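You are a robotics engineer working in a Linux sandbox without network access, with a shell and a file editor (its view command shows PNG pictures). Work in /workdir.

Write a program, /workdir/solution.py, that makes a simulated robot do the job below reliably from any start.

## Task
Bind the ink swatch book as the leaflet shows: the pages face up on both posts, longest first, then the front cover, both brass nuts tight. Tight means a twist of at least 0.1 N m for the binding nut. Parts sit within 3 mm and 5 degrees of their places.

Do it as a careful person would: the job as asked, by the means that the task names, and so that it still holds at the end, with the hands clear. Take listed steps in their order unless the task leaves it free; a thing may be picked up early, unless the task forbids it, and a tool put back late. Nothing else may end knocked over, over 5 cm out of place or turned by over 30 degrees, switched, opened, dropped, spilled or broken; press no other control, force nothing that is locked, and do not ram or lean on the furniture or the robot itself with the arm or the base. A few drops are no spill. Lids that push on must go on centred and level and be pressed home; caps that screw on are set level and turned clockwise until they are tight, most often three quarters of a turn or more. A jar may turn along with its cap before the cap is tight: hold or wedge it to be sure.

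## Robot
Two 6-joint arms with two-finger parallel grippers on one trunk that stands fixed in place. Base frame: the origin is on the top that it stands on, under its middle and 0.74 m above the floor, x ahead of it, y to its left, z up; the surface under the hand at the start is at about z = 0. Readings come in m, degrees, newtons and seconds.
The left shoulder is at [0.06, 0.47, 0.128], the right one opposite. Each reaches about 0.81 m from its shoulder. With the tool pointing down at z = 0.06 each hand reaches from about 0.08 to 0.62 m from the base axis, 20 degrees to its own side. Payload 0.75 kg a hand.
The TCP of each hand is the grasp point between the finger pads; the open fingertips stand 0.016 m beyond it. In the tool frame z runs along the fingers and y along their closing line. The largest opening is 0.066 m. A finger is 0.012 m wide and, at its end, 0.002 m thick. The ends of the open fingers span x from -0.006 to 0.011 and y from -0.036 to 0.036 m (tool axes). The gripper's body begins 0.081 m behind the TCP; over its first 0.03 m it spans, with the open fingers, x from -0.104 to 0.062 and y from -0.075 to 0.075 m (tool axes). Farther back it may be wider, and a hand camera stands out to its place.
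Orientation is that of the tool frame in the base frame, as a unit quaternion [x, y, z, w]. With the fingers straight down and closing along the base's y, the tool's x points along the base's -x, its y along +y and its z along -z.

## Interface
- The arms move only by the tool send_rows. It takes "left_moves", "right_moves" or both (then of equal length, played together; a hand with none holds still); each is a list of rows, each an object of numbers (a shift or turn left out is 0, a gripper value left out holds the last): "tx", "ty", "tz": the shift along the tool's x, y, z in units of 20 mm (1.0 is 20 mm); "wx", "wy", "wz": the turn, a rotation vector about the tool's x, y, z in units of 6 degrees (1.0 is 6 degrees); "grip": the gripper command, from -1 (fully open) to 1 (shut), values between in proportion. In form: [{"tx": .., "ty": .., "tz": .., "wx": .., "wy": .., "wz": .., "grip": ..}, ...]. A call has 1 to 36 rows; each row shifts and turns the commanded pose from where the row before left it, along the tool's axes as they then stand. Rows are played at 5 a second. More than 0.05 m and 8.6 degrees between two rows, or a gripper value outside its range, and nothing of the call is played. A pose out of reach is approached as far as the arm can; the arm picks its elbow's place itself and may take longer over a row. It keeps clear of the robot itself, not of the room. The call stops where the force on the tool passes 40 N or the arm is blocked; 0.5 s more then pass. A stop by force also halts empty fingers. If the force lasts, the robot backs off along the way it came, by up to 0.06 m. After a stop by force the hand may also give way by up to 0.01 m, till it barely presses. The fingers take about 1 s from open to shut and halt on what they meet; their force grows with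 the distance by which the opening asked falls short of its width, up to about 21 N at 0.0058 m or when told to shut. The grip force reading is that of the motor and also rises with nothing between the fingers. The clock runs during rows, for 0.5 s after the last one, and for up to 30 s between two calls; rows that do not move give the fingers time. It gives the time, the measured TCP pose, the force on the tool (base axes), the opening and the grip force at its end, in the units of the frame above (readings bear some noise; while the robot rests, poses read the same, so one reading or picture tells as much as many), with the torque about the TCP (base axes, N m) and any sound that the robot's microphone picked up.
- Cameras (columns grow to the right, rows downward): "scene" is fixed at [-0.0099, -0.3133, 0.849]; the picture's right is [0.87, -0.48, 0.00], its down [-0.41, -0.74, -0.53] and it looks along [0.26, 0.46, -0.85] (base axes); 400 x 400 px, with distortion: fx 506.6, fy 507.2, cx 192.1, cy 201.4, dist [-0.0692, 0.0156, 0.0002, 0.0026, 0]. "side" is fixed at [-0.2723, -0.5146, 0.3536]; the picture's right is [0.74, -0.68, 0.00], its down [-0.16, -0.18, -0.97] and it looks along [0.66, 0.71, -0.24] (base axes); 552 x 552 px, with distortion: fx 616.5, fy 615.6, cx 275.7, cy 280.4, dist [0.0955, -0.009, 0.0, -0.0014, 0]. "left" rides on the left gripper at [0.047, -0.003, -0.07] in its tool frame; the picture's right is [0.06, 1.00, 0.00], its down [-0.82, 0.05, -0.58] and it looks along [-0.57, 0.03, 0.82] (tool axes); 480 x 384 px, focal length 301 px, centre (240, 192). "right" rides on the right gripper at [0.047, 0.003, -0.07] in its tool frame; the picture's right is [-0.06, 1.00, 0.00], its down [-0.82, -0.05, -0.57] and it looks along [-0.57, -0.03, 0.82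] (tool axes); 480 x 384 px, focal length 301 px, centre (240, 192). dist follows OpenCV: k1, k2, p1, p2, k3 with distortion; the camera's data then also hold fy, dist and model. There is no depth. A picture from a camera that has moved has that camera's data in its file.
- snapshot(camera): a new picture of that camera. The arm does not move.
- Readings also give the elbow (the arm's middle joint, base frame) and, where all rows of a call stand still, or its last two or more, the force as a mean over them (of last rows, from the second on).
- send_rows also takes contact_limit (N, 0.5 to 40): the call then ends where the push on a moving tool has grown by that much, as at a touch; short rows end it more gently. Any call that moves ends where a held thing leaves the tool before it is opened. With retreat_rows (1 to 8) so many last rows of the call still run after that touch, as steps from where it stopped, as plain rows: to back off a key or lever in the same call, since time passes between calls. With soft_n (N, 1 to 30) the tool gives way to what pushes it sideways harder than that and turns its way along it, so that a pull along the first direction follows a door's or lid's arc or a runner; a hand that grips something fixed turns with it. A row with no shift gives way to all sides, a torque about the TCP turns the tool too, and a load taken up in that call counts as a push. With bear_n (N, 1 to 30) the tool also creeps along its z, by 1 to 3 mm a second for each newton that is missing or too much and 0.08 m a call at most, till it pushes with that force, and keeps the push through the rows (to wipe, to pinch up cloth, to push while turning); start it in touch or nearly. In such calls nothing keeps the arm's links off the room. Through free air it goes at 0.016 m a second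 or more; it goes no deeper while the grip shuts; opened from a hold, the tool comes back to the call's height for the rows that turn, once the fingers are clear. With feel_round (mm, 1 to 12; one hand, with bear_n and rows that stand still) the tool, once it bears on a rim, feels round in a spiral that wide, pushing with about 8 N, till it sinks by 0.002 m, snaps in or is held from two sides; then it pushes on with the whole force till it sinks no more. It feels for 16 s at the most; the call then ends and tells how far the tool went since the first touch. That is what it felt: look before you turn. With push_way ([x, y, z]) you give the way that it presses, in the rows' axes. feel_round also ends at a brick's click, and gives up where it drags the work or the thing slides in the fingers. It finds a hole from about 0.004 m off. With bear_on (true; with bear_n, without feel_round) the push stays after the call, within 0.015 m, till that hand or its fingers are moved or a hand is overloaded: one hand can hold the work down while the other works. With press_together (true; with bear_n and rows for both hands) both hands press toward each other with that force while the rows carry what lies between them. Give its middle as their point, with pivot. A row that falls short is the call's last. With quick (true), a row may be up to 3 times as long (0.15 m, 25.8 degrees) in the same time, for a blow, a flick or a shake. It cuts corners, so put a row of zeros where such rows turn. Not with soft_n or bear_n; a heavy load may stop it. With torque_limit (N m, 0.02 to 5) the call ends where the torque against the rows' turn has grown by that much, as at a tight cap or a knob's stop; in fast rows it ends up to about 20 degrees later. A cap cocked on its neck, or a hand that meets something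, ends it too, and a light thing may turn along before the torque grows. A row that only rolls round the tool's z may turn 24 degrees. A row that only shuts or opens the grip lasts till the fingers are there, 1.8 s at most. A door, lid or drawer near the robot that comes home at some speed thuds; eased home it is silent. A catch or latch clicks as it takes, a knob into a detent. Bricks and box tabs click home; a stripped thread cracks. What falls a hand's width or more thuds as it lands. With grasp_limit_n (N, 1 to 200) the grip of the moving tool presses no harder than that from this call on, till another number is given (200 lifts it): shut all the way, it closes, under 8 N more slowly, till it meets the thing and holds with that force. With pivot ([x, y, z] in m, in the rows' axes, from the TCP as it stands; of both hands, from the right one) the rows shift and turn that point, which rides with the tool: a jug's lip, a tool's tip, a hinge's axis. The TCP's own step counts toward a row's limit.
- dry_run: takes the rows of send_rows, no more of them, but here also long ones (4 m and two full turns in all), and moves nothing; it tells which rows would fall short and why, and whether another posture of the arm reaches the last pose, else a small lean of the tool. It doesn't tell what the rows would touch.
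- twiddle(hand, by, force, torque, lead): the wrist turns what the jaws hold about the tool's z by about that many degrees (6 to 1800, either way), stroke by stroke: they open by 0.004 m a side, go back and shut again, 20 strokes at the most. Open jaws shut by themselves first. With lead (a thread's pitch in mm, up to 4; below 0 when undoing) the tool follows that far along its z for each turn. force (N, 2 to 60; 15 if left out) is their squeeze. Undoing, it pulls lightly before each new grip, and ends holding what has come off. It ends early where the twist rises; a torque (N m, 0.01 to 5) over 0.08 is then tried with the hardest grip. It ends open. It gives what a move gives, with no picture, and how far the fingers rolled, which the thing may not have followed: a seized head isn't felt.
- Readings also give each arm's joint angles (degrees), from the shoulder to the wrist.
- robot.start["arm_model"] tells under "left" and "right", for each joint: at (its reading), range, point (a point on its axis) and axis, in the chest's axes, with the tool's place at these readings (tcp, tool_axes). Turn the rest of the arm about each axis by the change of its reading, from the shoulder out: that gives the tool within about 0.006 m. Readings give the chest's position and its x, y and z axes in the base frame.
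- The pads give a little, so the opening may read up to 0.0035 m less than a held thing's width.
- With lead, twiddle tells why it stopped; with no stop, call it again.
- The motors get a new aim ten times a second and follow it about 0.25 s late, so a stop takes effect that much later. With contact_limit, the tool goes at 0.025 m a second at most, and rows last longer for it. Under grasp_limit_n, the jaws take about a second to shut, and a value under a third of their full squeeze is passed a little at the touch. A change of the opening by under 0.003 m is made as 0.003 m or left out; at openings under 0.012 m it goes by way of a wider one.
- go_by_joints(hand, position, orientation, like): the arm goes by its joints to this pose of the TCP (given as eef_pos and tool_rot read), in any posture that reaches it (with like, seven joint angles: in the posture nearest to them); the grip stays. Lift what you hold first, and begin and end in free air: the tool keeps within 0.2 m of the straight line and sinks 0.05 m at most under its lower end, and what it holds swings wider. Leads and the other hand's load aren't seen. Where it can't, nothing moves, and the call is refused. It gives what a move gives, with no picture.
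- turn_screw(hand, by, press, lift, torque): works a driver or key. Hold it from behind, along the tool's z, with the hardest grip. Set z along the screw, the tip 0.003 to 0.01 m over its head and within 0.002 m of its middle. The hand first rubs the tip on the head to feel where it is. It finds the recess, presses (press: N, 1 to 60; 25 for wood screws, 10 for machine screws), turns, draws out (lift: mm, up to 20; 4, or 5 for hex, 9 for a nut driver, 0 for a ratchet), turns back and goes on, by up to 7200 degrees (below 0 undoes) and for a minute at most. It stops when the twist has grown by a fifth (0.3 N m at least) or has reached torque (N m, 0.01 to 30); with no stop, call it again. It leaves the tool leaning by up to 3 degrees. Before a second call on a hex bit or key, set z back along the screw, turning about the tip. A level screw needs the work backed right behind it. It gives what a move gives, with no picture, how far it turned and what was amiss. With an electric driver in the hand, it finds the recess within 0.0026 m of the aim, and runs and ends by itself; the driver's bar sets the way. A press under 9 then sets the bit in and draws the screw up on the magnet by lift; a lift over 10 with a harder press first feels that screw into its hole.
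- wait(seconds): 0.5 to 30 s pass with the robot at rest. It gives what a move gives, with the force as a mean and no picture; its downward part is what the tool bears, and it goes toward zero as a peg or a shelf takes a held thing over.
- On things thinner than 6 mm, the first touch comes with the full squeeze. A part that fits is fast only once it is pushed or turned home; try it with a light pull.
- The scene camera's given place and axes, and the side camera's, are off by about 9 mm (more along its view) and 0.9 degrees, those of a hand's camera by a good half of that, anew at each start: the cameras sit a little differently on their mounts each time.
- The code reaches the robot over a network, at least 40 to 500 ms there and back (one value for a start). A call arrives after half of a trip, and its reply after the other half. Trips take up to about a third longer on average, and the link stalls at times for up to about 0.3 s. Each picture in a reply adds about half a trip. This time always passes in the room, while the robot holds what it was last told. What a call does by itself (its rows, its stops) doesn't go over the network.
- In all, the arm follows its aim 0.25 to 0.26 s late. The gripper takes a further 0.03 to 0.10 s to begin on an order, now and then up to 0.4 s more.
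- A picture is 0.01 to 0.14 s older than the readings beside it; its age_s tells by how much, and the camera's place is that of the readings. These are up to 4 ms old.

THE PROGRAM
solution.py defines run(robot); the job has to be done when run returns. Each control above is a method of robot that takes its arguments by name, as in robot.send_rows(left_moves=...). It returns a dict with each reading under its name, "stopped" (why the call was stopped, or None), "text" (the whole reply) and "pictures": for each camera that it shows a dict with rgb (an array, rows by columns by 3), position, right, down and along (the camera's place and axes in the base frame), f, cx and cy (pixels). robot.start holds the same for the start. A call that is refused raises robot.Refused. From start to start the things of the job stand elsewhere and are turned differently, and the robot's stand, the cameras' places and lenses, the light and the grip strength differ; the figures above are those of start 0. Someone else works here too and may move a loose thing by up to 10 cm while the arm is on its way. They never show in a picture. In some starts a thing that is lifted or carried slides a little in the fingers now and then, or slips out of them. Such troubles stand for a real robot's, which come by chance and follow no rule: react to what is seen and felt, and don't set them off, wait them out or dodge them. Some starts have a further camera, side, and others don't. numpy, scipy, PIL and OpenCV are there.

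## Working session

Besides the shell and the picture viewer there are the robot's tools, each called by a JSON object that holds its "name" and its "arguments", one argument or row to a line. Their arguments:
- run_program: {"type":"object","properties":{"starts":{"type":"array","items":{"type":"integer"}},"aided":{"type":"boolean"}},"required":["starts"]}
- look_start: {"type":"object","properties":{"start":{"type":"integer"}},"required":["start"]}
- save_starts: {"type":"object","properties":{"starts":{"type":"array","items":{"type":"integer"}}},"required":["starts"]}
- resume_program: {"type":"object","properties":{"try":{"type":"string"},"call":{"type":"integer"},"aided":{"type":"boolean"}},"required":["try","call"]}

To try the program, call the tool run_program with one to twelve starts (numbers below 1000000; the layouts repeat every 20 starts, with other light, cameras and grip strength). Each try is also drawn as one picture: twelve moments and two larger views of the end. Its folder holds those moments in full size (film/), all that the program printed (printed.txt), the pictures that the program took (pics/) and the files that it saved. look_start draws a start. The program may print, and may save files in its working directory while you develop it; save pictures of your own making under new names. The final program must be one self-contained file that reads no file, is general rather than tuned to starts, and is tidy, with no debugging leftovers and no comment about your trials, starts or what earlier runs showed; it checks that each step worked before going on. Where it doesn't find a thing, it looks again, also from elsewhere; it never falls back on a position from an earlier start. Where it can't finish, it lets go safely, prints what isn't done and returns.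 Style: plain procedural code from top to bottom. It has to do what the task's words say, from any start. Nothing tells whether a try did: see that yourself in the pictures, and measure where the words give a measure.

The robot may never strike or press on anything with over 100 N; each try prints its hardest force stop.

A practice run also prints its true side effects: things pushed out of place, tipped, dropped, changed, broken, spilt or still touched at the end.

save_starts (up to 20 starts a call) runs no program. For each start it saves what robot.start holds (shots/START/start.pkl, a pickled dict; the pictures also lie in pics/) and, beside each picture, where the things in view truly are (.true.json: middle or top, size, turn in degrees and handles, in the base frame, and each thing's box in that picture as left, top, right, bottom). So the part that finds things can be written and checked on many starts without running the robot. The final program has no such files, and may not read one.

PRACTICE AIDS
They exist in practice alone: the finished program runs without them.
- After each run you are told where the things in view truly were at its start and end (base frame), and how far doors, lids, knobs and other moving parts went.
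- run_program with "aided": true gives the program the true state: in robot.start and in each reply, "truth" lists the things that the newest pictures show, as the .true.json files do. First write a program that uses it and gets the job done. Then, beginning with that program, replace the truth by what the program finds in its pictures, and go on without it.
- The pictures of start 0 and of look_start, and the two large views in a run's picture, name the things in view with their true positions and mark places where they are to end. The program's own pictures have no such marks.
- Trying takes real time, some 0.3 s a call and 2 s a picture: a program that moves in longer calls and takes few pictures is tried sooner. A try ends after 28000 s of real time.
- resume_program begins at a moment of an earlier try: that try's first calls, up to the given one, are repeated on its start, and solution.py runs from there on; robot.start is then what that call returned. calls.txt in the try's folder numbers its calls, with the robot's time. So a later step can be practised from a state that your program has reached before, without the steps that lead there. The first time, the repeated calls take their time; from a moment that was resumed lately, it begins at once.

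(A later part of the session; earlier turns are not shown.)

```bash
cd /workdir; python3 -c "
import pickle,json,glob
for i in range(20):
    s=pickle.load(open(f'shots/{i}/start.pkl','rb'))
    th={}
    print('== start',i,list(s['pictures']), s['left_eef_pos'], s['right_eef_pos'], s['chest position'], {c:(p['rgb'].shape, p['f']) for c,p in s['pictures'].items()})
    for t in json.load(open(f'shots/{i}/pics/000_scene.true.json'))['things']:
        print('   ',t['name'],t['centre'],t['size'],t['yaw'],t['foot_top_z'])
"
```

```text
== start 0 ['scene', 'right', 'left', 'side'] [0.3306, 0.1227, 0.2111] [0.3351, -0.107, 0.2113] [0.0002, -0.0001, 0.128] {'scene': ((400, 400, 3), 506.6), 'right': ((384, 480, 3), 300.6), 'left': ((384, 480, 3), 300.6), 'side': ((552, 552, 3), 616.5)}
    purple swatch page [0.318, -0.085, 0.017] [0.156, 0.052, 0.003] -88.0 [0.015, 0.018]
    blue swatch page [0.22, 0.345, 0.017] [0.148, 0.052, 0.003] -93.0 [0.015, 0.018]
    green swatch page [0.416, -0.085, 0.017] [0.14, 0.052, 0.003] -89.0 [0.015, 0.018]
    yellow swatch page [0.416, 0.345, 0.017] [0.132, 0.052, 0.003] -87.0 [0.015, 0.018]
    pink swatch page [0.22, -0.085, 0.017] [0.124, 0.052, 0.003] -92.0 [0.015, 0.018]
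    red swatch page [0.318, 0.345, 0.017] [0.116, 0.052, 0.003] -91.0 [0.015, 0.018]
    front cover [0.418, 0.13, 0.017] [0.106, 0.052, 0.003] -90.0 [0.015, 0.018]
    binding nut [0.343, 0.175, 0.012] [0.024, 0.024, 0.012] 90.0 [0.006, 0.018]
    binding nut [0.343, 0.085, 0.012] [0.024, 0.024, 0.012] 90.0 [0.006, 0.018]
    grey project board [0.318, 0.13, 0.008] [0.66, 0.3, 0.015] -90.0 [0.0, 0.015]
    back cover [0.258, 0.13, 0.023] [0.164, 0.052, 0.035] -90.0 [0.006, 0.041]
    swatch book leaflet [0.584, 0.146, 0.133] [0.42, 0.193, 0.265] -90.0 [0.0, 0.265]
== start 1 ['scene', 'right', 'left', 'side'] [0.3754, 0.1824, 0.2114] [0.3243, -0.1367, 0.2115] [0.0003, 0.0, 0.1282] {'scene': ((400, 400, 3), 498.7), 'right': ((384, 480, 3), 300.6), 'left': ((384, 480, 3), 300.6), 'side': ((552, 552, 3), 737.6)}
    purple swatch page [0.318, -0.085, 0.017] [0.156, 0.052, 0.003] -88.0 [0.015, 0.018]
    blue swatch page [0.22, 0.345, 0.017] [0.148, 0.052, 0.003] -93.0 [0.015, 0.018]
    green swatch page [0.416, -0.085, 0.017] [0.14, 0.052, 0.003] -89.0 [0.015, 0.018]
    yellow swatch page [0.416, 0.345, 0.017] [0.132, 0.052, 0.003] -87.0 [0.015, 0.018]
    pink swatch page [0.22, -0.085, 0.017] [0.124, 0.052, 0.003] -92.0 [0.015, 0.018]
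    red swatch page [0.318, 0.345, 0.017] [0.116, 0.052, 0.003] -91.0 [0.015, 0.018]
    front cover [0.418, 0.13, 0.017] [0.106, 0.052, 0.003] -90.0 [0.015, 0.018]
    binding nut [0.343, 0.175, 0.012] [0.024, 0.024, 0.012] 90.0 [0.006, 0.018]
    binding nut [0.342, 0.077, 0.012] [0.024, 0.024, 0.012] -166.0 [0.006, 0.018]
    grey project board [0.318, 0.13, 0.008] [0.66, 0.3, 0.015] -90.0 [0.0, 0.015]
    swatch book leaflet [0.582, 0.151, 0.133] [0.42, 0.193, 0.265] -90.0 [0.0, 0.265]
    back cover [0.258, 0.13, 0.023] [0.164, 0.052, 0.035] -90.0 [0.006, 0.041]
== start 2 ['scene', 'right', 'left', 'side'] [0.3295, 0.125, 0.2114] [0.3224, -0.1433, 0.2635] [0.0001, 0.0002, 0.1281] {'scene': ((400, 400, 3), 408.6), 'right': ((384, 480, 3), 300.6), 'left': ((384, 480, 3), 300.6), 'side': ((552, 552, 3), 570.8)}
    purple swatch page [0.318, -0.135, 0.017] [0.156, 0.052, 0.003] -88.0 [0.015, 0.018]
    blue swatch page [0.22, 0.295, 0.017] [0.148, 0.052, 0.003] -93.0 [0.015, 0.018]
    green swatch page [0.416, -0.135, 0.017] [0.14, 0.052, 0.003] -89.0 [0.015, 0.018]
    yellow swatch page [0.416, 0.295, 0.017] [0.132, 0.052, 0.003] -87.0 [0.015, 0.018]
    pink swatch page [0.22, -0.135, 0.017] [0.124, 0.052, 0.003] -92.0 [0.015, 0.018]
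    red swatch page [0.318, 0.295, 0.017] [0.116, 0.052, 0.003] -91.0 [0.015, 0.018]
    front cover [0.418, 0.08, 0.017] [0.106, 0.052, 0.003] -90.0 [0.015, 0.018]
    binding nut [0.343, 0.125, 0.012] [0.024, 0.024, 0.012] 90.0 [0.006, 0.018]
    binding nut [0.343, 0.035, 0.012] [0.024, 0.024, 0.012] 90.0 [0.006, 0.018]
    grey project board [0.318, 0.08, 0.008] [0.66, 0.3, 0.015] -90.0 [0.0, 0.015]
    back cover [0.258, 0.08, 0.023] [0.164, 0.052, 0.035] -90.0 [0.006, 0.041]
    swatch book leaflet [0.586, 0.08, 0.133] [0.42, 0.193, 0.265] -90.0 [0.0, 0.265]
== start 3 ['scene', 'right', 'left', 'side'] [0.3371, 0.2474, 0.2133] [0.3462, -0.059, 0.2106] [0.0, 0.0, 0.1281] {'scene': ((400, 400, 3), 475.7), 'right': ((384, 480, 3), 300.6), 'left': ((384, 480, 3), 300.6), 'side': ((552, 552, 3), 737.6)}
    purple swatch page [0.368, -0.035, 0.017] [0.156, 0.052, 0.003] -88.0 [0.015, 0.018]
    blue swatch page [0.27, 0.395, 0.017] [0.148, 0.052, 0.003] -93.0 [0.015, 0.018]
    green swatch page [0.466, -0.035, 0.017] [0.14, 0.052, 0.003] -89.0 [0.015, 0.018]
    yellow swatch page [0.466, 0.395, 0.017] [0.132, 0.052, 0.003] -87.0 [0.015, 0.018]
    pink swatch page [0.27, -0.035, 0.017] [0.124, 0.052, 0.003] -92.0 [0.015, 0.018]
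    red swatch page [0.368, 0.395, 0.017] [0.116, 0.052, 0.003] -91.0 [0.015, 0.018]
    front cover [0.468, 0.18, 0.017] [0.106, 0.052, 0.003] -90.0 [0.015, 0.018]
    binding nut [0.393, 0.225, 0.012] [0.024, 0.024, 0.012] 90.0 [0.006, 0.018]
    binding nut [0.392, 0.145, 0.012] [0.024, 0.024, 0.012] 75.0 [0.006, 0.018]
    back cover [0.308, 0.18, 0.023] [0.164, 0.052, 0.035] -90.0 [0.006, 0.041]
    grey project board [0.368, 0.18, 0.008] [0.66, 0.3, 0.015] -90.0 [0.0, 0.015]
    swatch book leaflet [0.636, 0.18, 0.133] [0.42, 0.193, 0.265] -90.0 [0.0, 0.265]
== start 4 ['scene', 'right', 'left', 'side'] [0.3406, 0.09, 0.2109] [0.3666, -0.1982, 0.2121] [0.0002, 0.0002, 0.128] {'scene': ((400, 400, 3), 412.7), 'right': ((384, 480, 3), 300.6), 'left': ((384, 480, 3), 300.6), 'side': ((552, 552, 3), 570.0)}
    purple swatch page [0.368, -0.135, 0.017] [0.156, 0.052, 0.003] -88.0 [0.015, 0.018]
    blue swatch page [0.27, 0.295, 0.017] [0.148, 0.052, 0.003] -93.0 [0.015, 0.018]
    green swatch page [0.466, -0.135, 0.017] [0.14, 0.052, 0.003] -89.0 [0.015, 0.018]
    yellow swatch page [0.466, 0.295, 0.017] [0.132, 0.052, 0.003] -87.0 [0.015, 0.018]
    pink swatch page [0.27, -0.135, 0.017] [0.124, 0.052, 0.003] -92.0 [0.015, 0.018]
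    red swatch page [0.368, 0.295, 0.017] [0.116, 0.052, 0.003] -91.0 [0.015, 0.018]
    front cover [0.468, 0.08, 0.017] [0.106, 0.052, 0.003] -90.0 [0.015, 0.018]
    binding nut [0.38, 0.131, 0.012] [0.024, 0.024, 0.012] 63.0 [0.006, 0.018]
    binding nut [0.393, 0.035, 0.012] [0.024, 0.024, 0.012] 90.0 [0.006, 0.018]
    back cover [0.308, 0.08, 0.023] [0.164, 0.052, 0.035] -90.0 [0.006, 0.041]
    grey project board [0.368, 0.08, 0.008] [0.66, 0.3, 0.015] -90.0 [0.0, 0.015]
    swatch book leaflet [0.633, 0.079, 0.133] [0.42, 0.193, 0.265] -90.0 [0.0, 0.265]
== start 5 ['scene', 'right', 'left', 'side'] [0.3423, 0.0827, 0.2102] [0.4131, -0.3554, 0.213] [-0.0001, -0.0002, 0.128] {'scene': ((400, 400, 3), 508.0), 'right': ((384, 480, 3), 300.6), 'left': ((384, 480, 3), 300.6), 'side': ((552, 552, 3), 511.7)}
    purple swatch page [0.318, -0.185, 0.017] [0.156, 0.052, 0.003] -88.0 [0.015, 0.018]
    blue swatch page [0.22, 0.245, 0.017] [0.148, 0.052, 0.003] -93.0 [0.015, 0.018]
    green swatch page [0.416, -0.185, 0.017] [0.14, 0.052, 0.003] -89.0 [0.015, 0.018]
    yellow swatch page [0.416, 0.245, 0.017] [0.132, 0.052, 0.003] -87.0 [0.015, 0.018]
    pink swatch page [0.22, -0.185, 0.017] [0.124, 0.052, 0.003] -92.0 [0.015, 0.018]
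    red swatch page [0.318, 0.245, 0.017] [0.116, 0.052, 0.003] -91.0 [0.015, 0.018]
    front cover [0.418, 0.03, 0.017] [0.106, 0.052, 0.003] -90.0 [0.015, 0.018]
    binding nut [0.343, 0.075, 0.012] [0.024, 0.024, 0.012] 90.0 [0.006, 0.018]
    binding nut [0.356, 0.01, 0.012] [0.024, 0.024, 0.012] 154.0 [0.006, 0.018]
    grey project board [0.318, 0.03, 0.008] [0.66, 0.3, 0.015] -90.0 [0.0, 0.015]
    back cover [0.258, 0.03, 0.023] [0.164, 0.052, 0.035] -90.0 [0.006, 0.041]
    swatch book leaflet [0.586, 0.03, 0.133] [0.42, 0.193, 0.265] -90.0 [0.0, 0.265]
== start 6 ['scene', 'right', 'left', 'side'] [0.3257, 0.1353, 0.2112] [0.333, -0.1121, 0.2115] [0.0, 0.0, 0.128] {'scene': ((400, 400, 3), 372.1), 'right': ((384, 480, 3), 300.6), 'left': ((384, 480, 3), 300.6), 'side': ((552, 552, 3), 636.3)}
    purple swatch page [0.318, -0.085, 0.017] [0.156, 0.052, 0.003] -88.0 [0.015, 0.018]
    blue swatch page [0.22, 0.345, 0.017] [0.148, 0.052, 0.003] -93.0 [0.015, 0.018]
    green swatch page [0.416, -0.085, 0.017] [0.14, 0.052, 0.003] -89.0 [0.015, 0.018]
    yellow swatch page [0.416, 0.345, 0.017] [0.132, 0.052, 0.003] -87.0 [0.015, 0.018]
    pink swatch page [0.22, -0.085, 0.017] [0.124, 0.052, 0.003] -92.0 [0.015, 0.018]
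    red swatch page [0.318, 0.345, 0.017] [0.116, 0.052, 0.003] -91.0 [0.015, 0.018]
    front cover [0.418, 0.13, 0.017] [0.106, 0.052, 0.003] -90.0 [0.015, 0.018]
    binding nut [0.343, 0.175, 0.012] [0.024, 0.024, 0.012] 90.0 [0.006, 0.018]
    binding nut [0.363, 0.088, 0.012] [0.024, 0.024, 0.012] -50.0 [0.006, 0.018]
    grey project board [0.318, 0.13, 0.008] [0.66, 0.3, 0.015] -90.0 [0.0, 0.015]
    back cover [0.258, 0.13, 0.023] [0.164, 0.052, 0.035] -90.0 [0.006, 0.041]
    swatch book leaflet [0.586, 0.13, 0.133] [0.42, 0.193, 0.265] -90.0 [0.0, 0.265]
== start 7 ['scene', 'right', 'left', 'side'] [0.3254, 0.1368, 0.2121] [0.3223, -0.1415, 0.2119] [-0.0001, 0.0001, 0.128] {'scene': ((400, 400, 3), 488.5), 'right': ((384, 480, 3), 300.6), 'left': ((384, 480, 3), 300.6), 'side': ((552, 552, 3), 737.6)}
    purple swatch page [0.368, -0.135, 0.017] [0.156, 0.052, 0.003] -88.0 [0.015, 0.018]
    blue swatch page [0.27, 0.295, 0.017] [0.148, 0.052, 0.003] -93.0 [0.015, 0.018]
    green swatch page [0.466, -0.135, 0.017] [0.14, 0.052, 0.003] -89.0 [0.015, 0.018]
    yellow swatch page [0.466, 0.295, 0.017] [0.132, 0.052, 0.003] -87.0 [0.015, 0.018]
    pink swatch page [0.27, -0.135, 0.017] [0.124, 0.052, 0.003] -92.0 [0.015, 0.018]
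    red swatch page [0.368, 0.295, 0.017] [0.116, 0.052, 0.003] -91.0 [0.015, 0.018]
    front cover [0.468, 0.08, 0.017] [0.106, 0.052, 0.003] -90.0 [0.015, 0.018]
    binding nut [0.393, 0.125, 0.012] [0.024, 0.024, 0.012] 90.0 [0.006, 0.018]
    binding nut [0.385, 0.057, 0.012] [0.024, 0.024, 0.012] -142.0 [0.006, 0.018]
    back cover [0.308, 0.08, 0.023] [0.164, 0.052, 0.035] -90.0 [0.006, 0.041]
    grey project board [0.368, 0.08, 0.008] [0.66, 0.3, 0.015] -90.0 [0.0, 0.015]
    swatch book leaflet [0.636, 0.08, 0.133] [0.42, 0.193, 0.265] -90.0 [0.0, 0.265]
== start 8 ['scene', 'right', 'left', 'side'] [0.3228, 0.1439, 0.2114] [0.3311, -0.1178, 0.2116] [0.0001, -0.0001, 0.1279] {'scene': ((400, 400, 3), 465.0), 'right': ((384, 480, 3), 300.6), 'left': ((384, 480, 3), 300.6), 'side': ((552, 552, 3), 737.6)}
    purple swatch page [0.318, -0.085, 0.017] [0.156, 0.052, 0.003] -88.0 [0.015, 0.018]
    blue swatch page [0.22, 0.345, 0.017] [0.148, 0.052, 0.003] -93.0 [0.015, 0.018]
    green swatch page [0.416, -0.085, 0.017] [0.14, 0.052, 0.003] -89.0 [0.015, 0.018]
    yellow swatch page [0.416, 0.345, 0.017] [0.132, 0.052, 0.003] -87.0 [0.015, 0.018]
    pink swatch page [0.22, -0.085, 0.017] [0.124, 0.052, 0.003] -92.0 [0.015, 0.018]
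    red swatch page [0.318, 0.345, 0.017] [0.116, 0.052, 0.003] -91.0 [0.015, 0.018]
    front cover [0.418, 0.13, 0.017] [0.106, 0.052, 0.003] -90.0 [0.015, 0.018]
    binding nut [0.343, 0.175, 0.012] [0.024, 0.024, 0.012] 90.0 [0.006, 0.018]
    binding nut [0.355, 0.11, 0.012] [0.024, 0.024, 0.012] 29.0 [0.006, 0.018]
    grey project board [0.318, 0.13, 0.008] [0.66, 0.3, 0.015] -90.0 [0.0, 0.015]
    back cover [0.258, 0.13, 0.023] [0.164, 0.052, 0.035] -90.0 [0.006, 0.041]
    swatch book leaflet [0.586, 0.13, 0.133] [0.42, 0.193, 0.265] -90.0 [0.0, 0.265]
== start 9 ['scene', 'right', 'left', 'side'] [0.3251, 0.1398, 0.262] [0.3204, -0.1484, 0.2649] [0.0001, 0.0, 0.1281] {'scene': ((400, 400, 3), 480.6), 'right': ((384, 480, 3), 300.6), 'left': ((384, 480, 3), 300.6), 'side': ((552, 552, 3), 737.6)}
    purple swatch page [0.318, -0.085, 0.017] [0.156, 0.052, 0.003] -88.0 [0.015, 0.018]
    blue swatch page [0.22, 0.345, 0.017] [0.148, 0.052, 0.003] -93.0 [0.015, 0.018]
    green swatch page [0.416, -0.085, 0.017] [0.14, 0.052, 0.003] -89.0 [0.015, 0.018]
    yellow swatch page [0.416, 0.345, 0.017] [0.132, 0.052, 0.003] -87.0 [0.015, 0.018]
    pink swatch page [0.22, -0.085, 0.017] [0.124, 0.052, 0.003] -92.0 [0.015, 0.018]
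    red swatch page [0.318, 0.345, 0.017] [0.116, 0.052, 0.003] -91.0 [0.015, 0.018]
    front cover [0.418, 0.13, 0.017] [0.106, 0.052, 0.003] -90.0 [0.015, 0.018]
    binding nut [0.343, 0.175, 0.012] [0.024, 0.024, 0.012] 90.0 [0.006, 0.018]
    binding nut [0.354, 0.073, 0.012] [0.024, 0.024, 0.012] -103.0 [0.006, 0.018]
    grey project board [0.318, 0.13, 0.008] [0.66, 0.3, 0.015] -90.0 [0.0, 0.015]
    back cover [0.258, 0.13, 0.023] [0.164, 0.052, 0.035] -90.0 [0.006, 0.041]
    swatch book leaflet [0.584, 0.121, 0.133] [0.42, 0.193, 0.265] -90.0 [0.0, 0.265]
== start 10 ['scene', 'right', 'left', 'side'] [0.2838, 0.2117, 0.2864] [0.276, -0.0807, 0.2547] [-0.0001, 0.0001, 0.1279] {'scene': ((400, 400, 3), 383.9), 'right': ((384, 480, 3), 300.6), 'left': ((384, 480, 3), 300.6), 'side': ((552, 552, 3), 598.8)}
    purple swatch page [0.368, -0.035, 0.017] [0.156, 0.052, 0.003] -88.0 [0.015, 0.018]
    blue swatch page [0.27, 0.395, 0.017] [0.148, 0.052, 0.003] -93.0 [0.015, 0.018]
    green swatch page [0.466, -0.035, 0.017] [0.14, 0.052, 0.003] -89.0 [0.015, 0.018]
    yellow swatch page [0.466, 0.395, 0.017] [0.132, 0.052, 0.003] -87.0 [0.015, 0.018]
    pink swatch page [0.27, -0.035, 0.017] [0.124, 0.052, 0.003] -92.0 [0.015, 0.018]
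    red swatch page [0.368, 0.395, 0.017] [0.116, 0.052, 0.003] -91.0 [0.015, 0.018]
    front cover [0.468, 0.18, 0.017] [0.106, 0.052, 0.003] -90.0 [0.015, 0.018]
    binding nut [0.393, 0.225, 0.012] [0.024, 0.024, 0.012] 90.0 [0.006, 0.018]
    binding nut [0.393, 0.135, 0.012] [0.024, 0.024, 0.012] 90.0 [0.006, 0.018]
    back cover [0.308, 0.18, 0.023] [0.164, 0.052, 0.035] -90.0 [0.006, 0.041]
    grey project board [0.368, 0.18, 0.008] [0.66, 0.3, 0.015] -90.0 [0.0, 0.015]
    swatch book leaflet [0.636, 0.18, 0.133] [0.42, 0.193, 0.265] -90.0 [0.0, 0.265]
== start 11 ['scene', 'right', 'left', 'side'] [0.3246, 0.1402, 0.2465] [0.3358, -0.1034, 0.2108] [0.0, 0.0, 0.1279] {'scene': ((400, 400, 3), 453.6), 'right': ((384, 480, 3), 300.6), 'left': ((384, 480, 3), 300.6), 'side': ((552, 552, 3), 737.6)}
    purple swatch page [0.318, -0.085, 0.017] [0.156, 0.052, 0.003] -88.0 [0.015, 0.018]
    blue swatch page [0.22, 0.345, 0.017] [0.148, 0.052, 0.003] -93.0 [0.015, 0.018]
    green swatch page [0.416, -0.085, 0.017] [0.14, 0.052, 0.003] -89.0 [0.015, 0.018]
    yellow swatch page [0.416, 0.345, 0.017] [0.132, 0.052, 0.003] -87.0 [0.015, 0.018]
    pink swatch page [0.22, -0.085, 0.017] [0.124, 0.052, 0.003] -92.0 [0.015, 0.018]
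    red swatch page [0.318, 0.345, 0.017] [0.116, 0.052, 0.003] -91.0 [0.015, 0.018]
    front cover [0.418, 0.13, 0.017] [0.106, 0.052, 0.003] -90.0 [0.015, 0.018]
    binding nut [0.362, 0.191, 0.012] [0.024, 0.024, 0.012] -107.0 [0.006, 0.018]
    binding nut [0.343, 0.085, 0.012] [0.024, 0.024, 0.012] 90.0 [0.006, 0.018]
    grey project board [0.318, 0.13, 0.008] [0.66, 0.3, 0.015] -90.0 [0.0, 0.015]
    back cover [0.258, 0.13, 0.023] [0.164, 0.052, 0.035] -90.0 [0.006, 0.041]
    swatch book leaflet [0.586, 0.13, 0.133] [0.42, 0.193, 0.265] -90.0 [0.0, 0.265]
== start 12 ['scene', 'right', 'left', 'side'] [0.3422, 0.0836, 0.2106] [0.303, -0.1811, 0.2403] [0.0001, -0.0, 0.1278] {'scene': ((400, 400, 3), 408.9), 'right': ((384, 480, 3), 300.6), 'left': ((384, 480, 3), 300.6), 'side': ((552, 552, 3), 645.2)}
    purple swatch page [0.368, -0.135, 0.017] [0.156, 0.052, 0.003] -88.0 [0.015, 0.018]
    blue swatch page [0.27, 0.295, 0.017] [0.148, 0.052, 0.003] -93.0 [0.015, 0.018]
    green swatch page [0.466, -0.135, 0.017] [0.14, 0.052, 0.003] -89.0 [0.015, 0.018]
    yellow swatch page [0.466, 0.295, 0.017] [0.132, 0.052, 0.003] -87.0 [0.015, 0.018]
    pink swatch page [0.27, -0.135, 0.017] [0.124, 0.052, 0.003] -92.0 [0.015, 0.018]
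    red swatch page [0.368, 0.295, 0.017] [0.116, 0.052, 0.003] -91.0 [0.015, 0.018]
    front cover [0.468, 0.08, 0.017] [0.106, 0.052, 0.003] -90.0 [0.015, 0.018]
    binding nut [0.393, 0.125, 0.012] [0.024, 0.024, 0.012] 90.0 [0.006, 0.018]
    binding nut [0.393, 0.035, 0.012] [0.024, 0.024, 0.012] 90.0 [0.006, 0.018]
    back cover [0.308, 0.08, 0.023] [0.164, 0.052, 0.035] -90.0 [0.006, 0.041]
    grey project board [0.368, 0.08, 0.008] [0.66, 0.3, 0.015] -90.0 [0.0, 0.015]
    swatch book leaflet [0.634, 0.061, 0.133] [0.42, 0.193, 0.265] -90.0 [0.0, 0.265]
== start 13 ['scene', 'right', 'left', 'side'] [0.3377, 0.1033, 0.2573] [0.377, -0.1766, 0.2118] [0.0, 0.0001, 0.1282] {'scene': ((400, 400, 3), 423.2), 'right': ((384, 480, 3), 300.6), 'left': ((384, 480, 3), 300.6), 'side': ((552, 552, 3), 628.8)}
    purple swatch page [0.368, -0.135, 0.017] [0.156, 0.052, 0.003] -88.0 [0.015, 0.018]
    blue swatch page [0.27, 0.295, 0.017] [0.148, 0.052, 0.003] -93.0 [0.015, 0.018]
    green swatch page [0.466, -0.135, 0.017] [0.14, 0.052, 0.003] -89.0 [0.015, 0.018]
    yellow swatch page [0.466, 0.295, 0.017] [0.132, 0.052, 0.003] -87.0 [0.015, 0.018]
    pink swatch page [0.27, -0.135, 0.017] [0.124, 0.052, 0.003] -92.0 [0.015, 0.018]
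    red swatch page [0.368, 0.295, 0.017] [0.116, 0.052, 0.003] -91.0 [0.015, 0.018]
    front cover [0.468, 0.08, 0.017] [0.106, 0.052, 0.003] -90.0 [0.015, 0.018]
    binding nut [0.393, 0.125, 0.012] [0.024, 0.024, 0.012] 90.0 [0.006, 0.018]
    binding nut [0.393, 0.035, 0.012] [0.024, 0.024, 0.012] 90.0 [0.006, 0.018]
    back cover [0.308, 0.08, 0.023] [0.164, 0.052, 0.035] -90.0 [0.006, 0.041]
    grey project board [0.368, 0.08, 0.008] [0.66, 0.3, 0.015] -90.0 [0.0, 0.015]
    swatch book leaflet [0.636, 0.08, 0.133] [0.42, 0.193, 0.265] -90.0 [0.0, 0.265]
== start 14 ['scene', 'right', 'left', 'side'] [0.3611, 0.2105, 0.2121] [0.3232, -0.1404, 0.2398] [-0.0, 0.0001, 0.128] {'scene': ((400, 400, 3), 462.6), 'right': ((384, 480, 3), 300.6), 'left': ((384, 480, 3), 300.6), 'side': ((552, 552, 3), 542.0)}
    purple swatch page [0.318, -0.085, 0.017] [0.156, 0.052, 0.003] -88.0 [0.015, 0.018]
    blue swatch page [0.22, 0.345, 0.017] [0.148, 0.052, 0.003] -93.0 [0.015, 0.018]
    green swatch page [0.416, -0.085, 0.017] [0.14, 0.052, 0.003] -89.0 [0.015, 0.018]
    yellow swatch page [0.416, 0.345, 0.017] [0.132, 0.052, 0.003] -87.0 [0.015, 0.018]
    pink swatch page [0.22, -0.085, 0.017] [0.124, 0.052, 0.003] -92.0 [0.015, 0.018]
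    red swatch page [0.318, 0.345, 0.017] [0.116, 0.052, 0.003] -91.0 [0.015, 0.018]
    front cover [0.418, 0.13, 0.017] [0.106, 0.052, 0.003] -90.0 [0.015, 0.018]
    binding nut [0.343, 0.175, 0.012] [0.024, 0.024, 0.012] 90.0 [0.006, 0.018]
    binding nut [0.343, 0.085, 0.012] [0.024, 0.024, 0.012] 90.0 [0.006, 0.018]
    grey project board [0.318, 0.13, 0.008] [0.66, 0.3, 0.015] -90.0 [0.0, 0.015]
    back cover [0.258, 0.13, 0.023] [0.164, 0.052, 0.035] -90.0 [0.006, 0.041]
    swatch book leaflet [0.586, 0.13, 0.133] [0.42, 0.193, 0.265] -90.0 [0.0, 0.265]
== start 15 ['scene', 'right', 'left', 'side'] [0.339, 0.0942, 0.2106] [0.3213, -0.1447, 0.2124] [-0.0001, -0.0002, 0.1279] {'scene': ((400, 400, 3), 420.5), 'right': ((384, 480, 3), 300.6), 'left': ((384, 480, 3), 300.6), 'side': ((552, 552, 3), 737.6)}
    purple swatch page [0.368, -0.135, 0.017] [0.156, 0.052, 0.003] -88.0 [0.015, 0.018]
    blue swatch page [0.27, 0.295, 0.017] [0.148, 0.052, 0.003] -93.0 [0.015, 0.018]
    green swatch page [0.466, -0.135, 0.017] [0.14, 0.052, 0.003] -89.0 [0.015, 0.018]
    yellow swatch page [0.466, 0.295, 0.017] [0.132, 0.052, 0.003] -87.0 [0.015, 0.018]
    pink swatch page [0.27, -0.135, 0.017] [0.124, 0.052, 0.003] -92.0 [0.015, 0.018]
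    red swatch page [0.368, 0.295, 0.017] [0.116, 0.052, 0.003] -91.0 [0.015, 0.018]
    front cover [0.468, 0.08, 0.017] [0.106, 0.052, 0.003] -90.0 [0.015, 0.018]
    binding nut [0.393, 0.125, 0.012] [0.024, 0.024, 0.012] 90.0 [0.006, 0.018]
    binding nut [0.393, 0.035, 0.012] [0.024, 0.024, 0.012] 90.0 [0.006, 0.018]
    back cover [0.308, 0.08, 0.023] [0.164, 0.052, 0.035] -90.0 [0.006, 0.041]
    grey project board [0.368, 0.08, 0.008] [0.66, 0.3, 0.015] -90.0 [0.0, 0.015]
    swatch book leaflet [0.636, 0.08, 0.133] [0.42, 0.193, 0.265] -90.0 [0.0, 0.265]
== start 16 ['scene', 'right', 'left', 'side'] [0.3249, 0.138, 0.2374] [0.3753, -0.1818, 0.2123] [-0.0001, 0.0001, 0.1279] {'scene': ((400, 400, 3), 431.2), 'right': ((384, 480, 3), 300.6), 'left': ((384, 480, 3), 300.6), 'side': ((552, 552, 3), 737.6)}
    purple swatch page [0.318, -0.085, 0.017] [0.156, 0.052, 0.003] -88.0 [0.015, 0.018]
    blue swatch page [0.22, 0.345, 0.017] [0.148, 0.052, 0.003] -93.0 [0.015, 0.018]
    green swatch page [0.416, -0.085, 0.017] [0.14, 0.052, 0.003] -89.0 [0.015, 0.018]
    yellow swatch page [0.416, 0.345, 0.017] [0.132, 0.052, 0.003] -87.0 [0.015, 0.018]
    pink swatch page [0.22, -0.085, 0.017] [0.124, 0.052, 0.003] -92.0 [0.015, 0.018]
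    red swatch page [0.318, 0.345, 0.017] [0.116, 0.052, 0.003] -91.0 [0.015, 0.018]
    front cover [0.418, 0.13, 0.017] [0.106, 0.052, 0.003] -90.0 [0.015, 0.018]
    binding nut [0.343, 0.175, 0.012] [0.024, 0.024, 0.012] 90.0 [0.006, 0.018]
    binding nut [0.343, 0.085, 0.012] [0.024, 0.024, 0.012] 90.0 [0.006, 0.018]
    grey project board [0.318, 0.13, 0.008] [0.66, 0.3, 0.015] -90.0 [0.0, 0.015]
    back cover [0.258, 0.13, 0.023] [0.164, 0.052, 0.035] -90.0 [0.006, 0.041]
    swatch book leaflet [0.586, 0.13, 0.133] [0.42, 0.193, 0.265] -90.0 [0.0, 0.265]
== start 17 ['scene', 'right', 'left', 'side'] [0.3247, 0.1397, 0.2119] [0.3304, -0.1214, 0.2118] [0.0001, 0.0001, 0.128] {'scene': ((400, 400, 3), 467.4), 'right': ((384, 480, 3), 300.6), 'left': ((384, 480, 3), 300.6), 'side': ((552, 552, 3), 737.6)}
    purple swatch page [0.318, -0.085, 0.017] [0.156, 0.052, 0.003] -88.0 [0.015, 0.018]
    blue swatch page [0.22, 0.345, 0.017] [0.148, 0.052, 0.003] -93.0 [0.015, 0.018]
    green swatch page [0.416, -0.085, 0.017] [0.14, 0.052, 0.003] -89.0 [0.015, 0.018]
    yellow swatch page [0.416, 0.345, 0.017] [0.132, 0.052, 0.003] -87.0 [0.015, 0.018]
    pink swatch page [0.22, -0.085, 0.017] [0.124, 0.052, 0.003] -92.0 [0.015, 0.018]
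    red swatch page [0.318, 0.345, 0.017] [0.116, 0.052, 0.003] -91.0 [0.015, 0.018]
    front cover [0.418, 0.13, 0.017] [0.106, 0.052, 0.003] -90.0 [0.015, 0.018]
    binding nut [0.343, 0.175, 0.012] [0.024, 0.024, 0.012] 90.0 [0.006, 0.018]
    binding nut [0.343, 0.085, 0.012] [0.024, 0.024, 0.012] 90.0 [0.006, 0.018]
    grey project board [0.318, 0.13, 0.008] [0.66, 0.3, 0.015] -90.0 [0.0, 0.015]
    back cover [0.258, 0.13, 0.023] [0.164, 0.052, 0.035] -90.0 [0.006, 0.041]
    swatch book leaflet [0.586, 0.13, 0.133] [0.42, 0.193, 0.265] -90.0 [0.0, 0.265]
== start 18 ['scene', 'right', 'left', 'side'] [0.3757, 0.1813, 0.2118] [0.2662, -0.1103, 0.2688] [-0.0, 0.0001, 0.1281] {'scene': ((400, 400, 3), 458.8), 'right': ((384, 480, 3), 300.6), 'left': ((384, 480, 3), 300.6), 'side': ((552, 552, 3), 737.6)}
    purple swatch page [0.318, -0.085, 0.017] [0.156, 0.052, 0.003] -88.0 [0.015, 0.018]
    blue swatch page [0.22, 0.345, 0.017] [0.148, 0.052, 0.003] -93.0 [0.015, 0.018]
    green swatch page [0.416, -0.085, 0.017] [0.14, 0.052, 0.003] -89.0 [0.015, 0.018]
    yellow swatch page [0.416, 0.345, 0.017] [0.132, 0.052, 0.003] -87.0 [0.015, 0.018]
    pink swatch page [0.22, -0.085, 0.017] [0.124, 0.052, 0.003] -92.0 [0.015, 0.018]
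    red swatch page [0.318, 0.345, 0.017] [0.116, 0.052, 0.003] -91.0 [0.015, 0.018]
    front cover [0.418, 0.13, 0.017] [0.106, 0.052, 0.003] -90.0 [0.015, 0.018]
    binding nut [0.343, 0.175, 0.012] [0.024, 0.024, 0.012] 90.0 [0.006, 0.018]
    binding nut [0.343, 0.085, 0.012] [0.024, 0.024, 0.012] 90.0 [0.006, 0.018]
    grey project board [0.318, 0.13, 0.008] [0.66, 0.3, 0.015] -90.0 [0.0, 0.015]
    back cover [0.258, 0.13, 0.023] [0.164, 0.052, 0.035] -90.0 [0.006, 0.041]
    swatch book leaflet [0.586, 0.13, 0.133] [0.42, 0.193, 0.265] -90.0 [0.0, 0.265]
== start 19 ['scene', 'right', 'left', 'side'] [0.3586, 0.214, 0.212] [0.262, -0.1201, 0.2885] [-0.0, 0.0001, 0.1281] {'scene': ((400, 400, 3), 453.4), 'right': ((384, 480, 3), 300.6), 'left': ((384, 480, 3), 300.6), 'side': ((552, 552, 3), 737.6)}
    purple swatch page [0.318, -0.085, 0.017] [0.156, 0.052, 0.003] -88.0 [0.015, 0.018]
    blue swatch page [0.22, 0.345, 0.017] [0.148, 0.052, 0.003] -93.0 [0.015, 0.018]
    green swatch page [0.416, -0.085, 0.017] [0.14, 0.052, 0.003] -89.0 [0.015, 0.018]
    yellow swatch page [0.416, 0.345, 0.017] [0.132, 0.052, 0.003] -87.0 [0.015, 0.018]
    pink swatch page [0.22, -0.085, 0.017] [0.124, 0.052, 0.003] -92.0 [0.015, 0.018]
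    red swatch page [0.318, 0.345, 0.017] [0.116, 0.052, 0.003] -91.0 [0.015, 0.018]
    front cover [0.418, 0.13, 0.017] [0.106, 0.052, 0.003] -90.0 [0.015, 0.018]
    binding nut [0.343, 0.175, 0.012] [0.024, 0.024, 0.012] 90.0 [0.006, 0.018]
    binding nut [0.343, 0.085, 0.012] [0.024, 0.024, 0.012] 90.0 [0.006, 0.018]
    grey project board [0.318, 0.13, 0.008] [0.66, 0.3, 0.015] -90.0 [0.0, 0.015]
    back cover [0.258, 0.13, 0.023] [0.164, 0.052, 0.035] -90.0 [0.006, 0.041]
    swatch book leaflet [0.586, 0.13, 0.133] [0.42, 0.193, 0.265] -90.0 [0.0, 0.265]
```

```bash
cd /workdir; mkdir -p v; python3 -c "
from PIL import Image
import pickle
for cam in ['scene']:
    W=Image.new('RGB',(5*400,4*400))
    for i in range(20):
        s=pickle.load(open(f'shots/{i}/start.pkl','rb'))
        im=Image.fromarray(s['pictures'][cam]['rgb']); im.thumbnail((400,400))
        W.paste(im,((i%5)*400,(i//5)*400))
    W.save(f'v/all_{cam}.png')
s=pickle.load(open(f'shots/0/start.pkl','rb'))
for c in ['left','side','scene','right']:
    im=Image.fromarray(s['pictures'][c]['rgb']); im=im.resize((im.width*3,im.height*3),Image.LANCZOS); im.save(f'v/s0_{c}.png')
"
```

```text
(no output)
```

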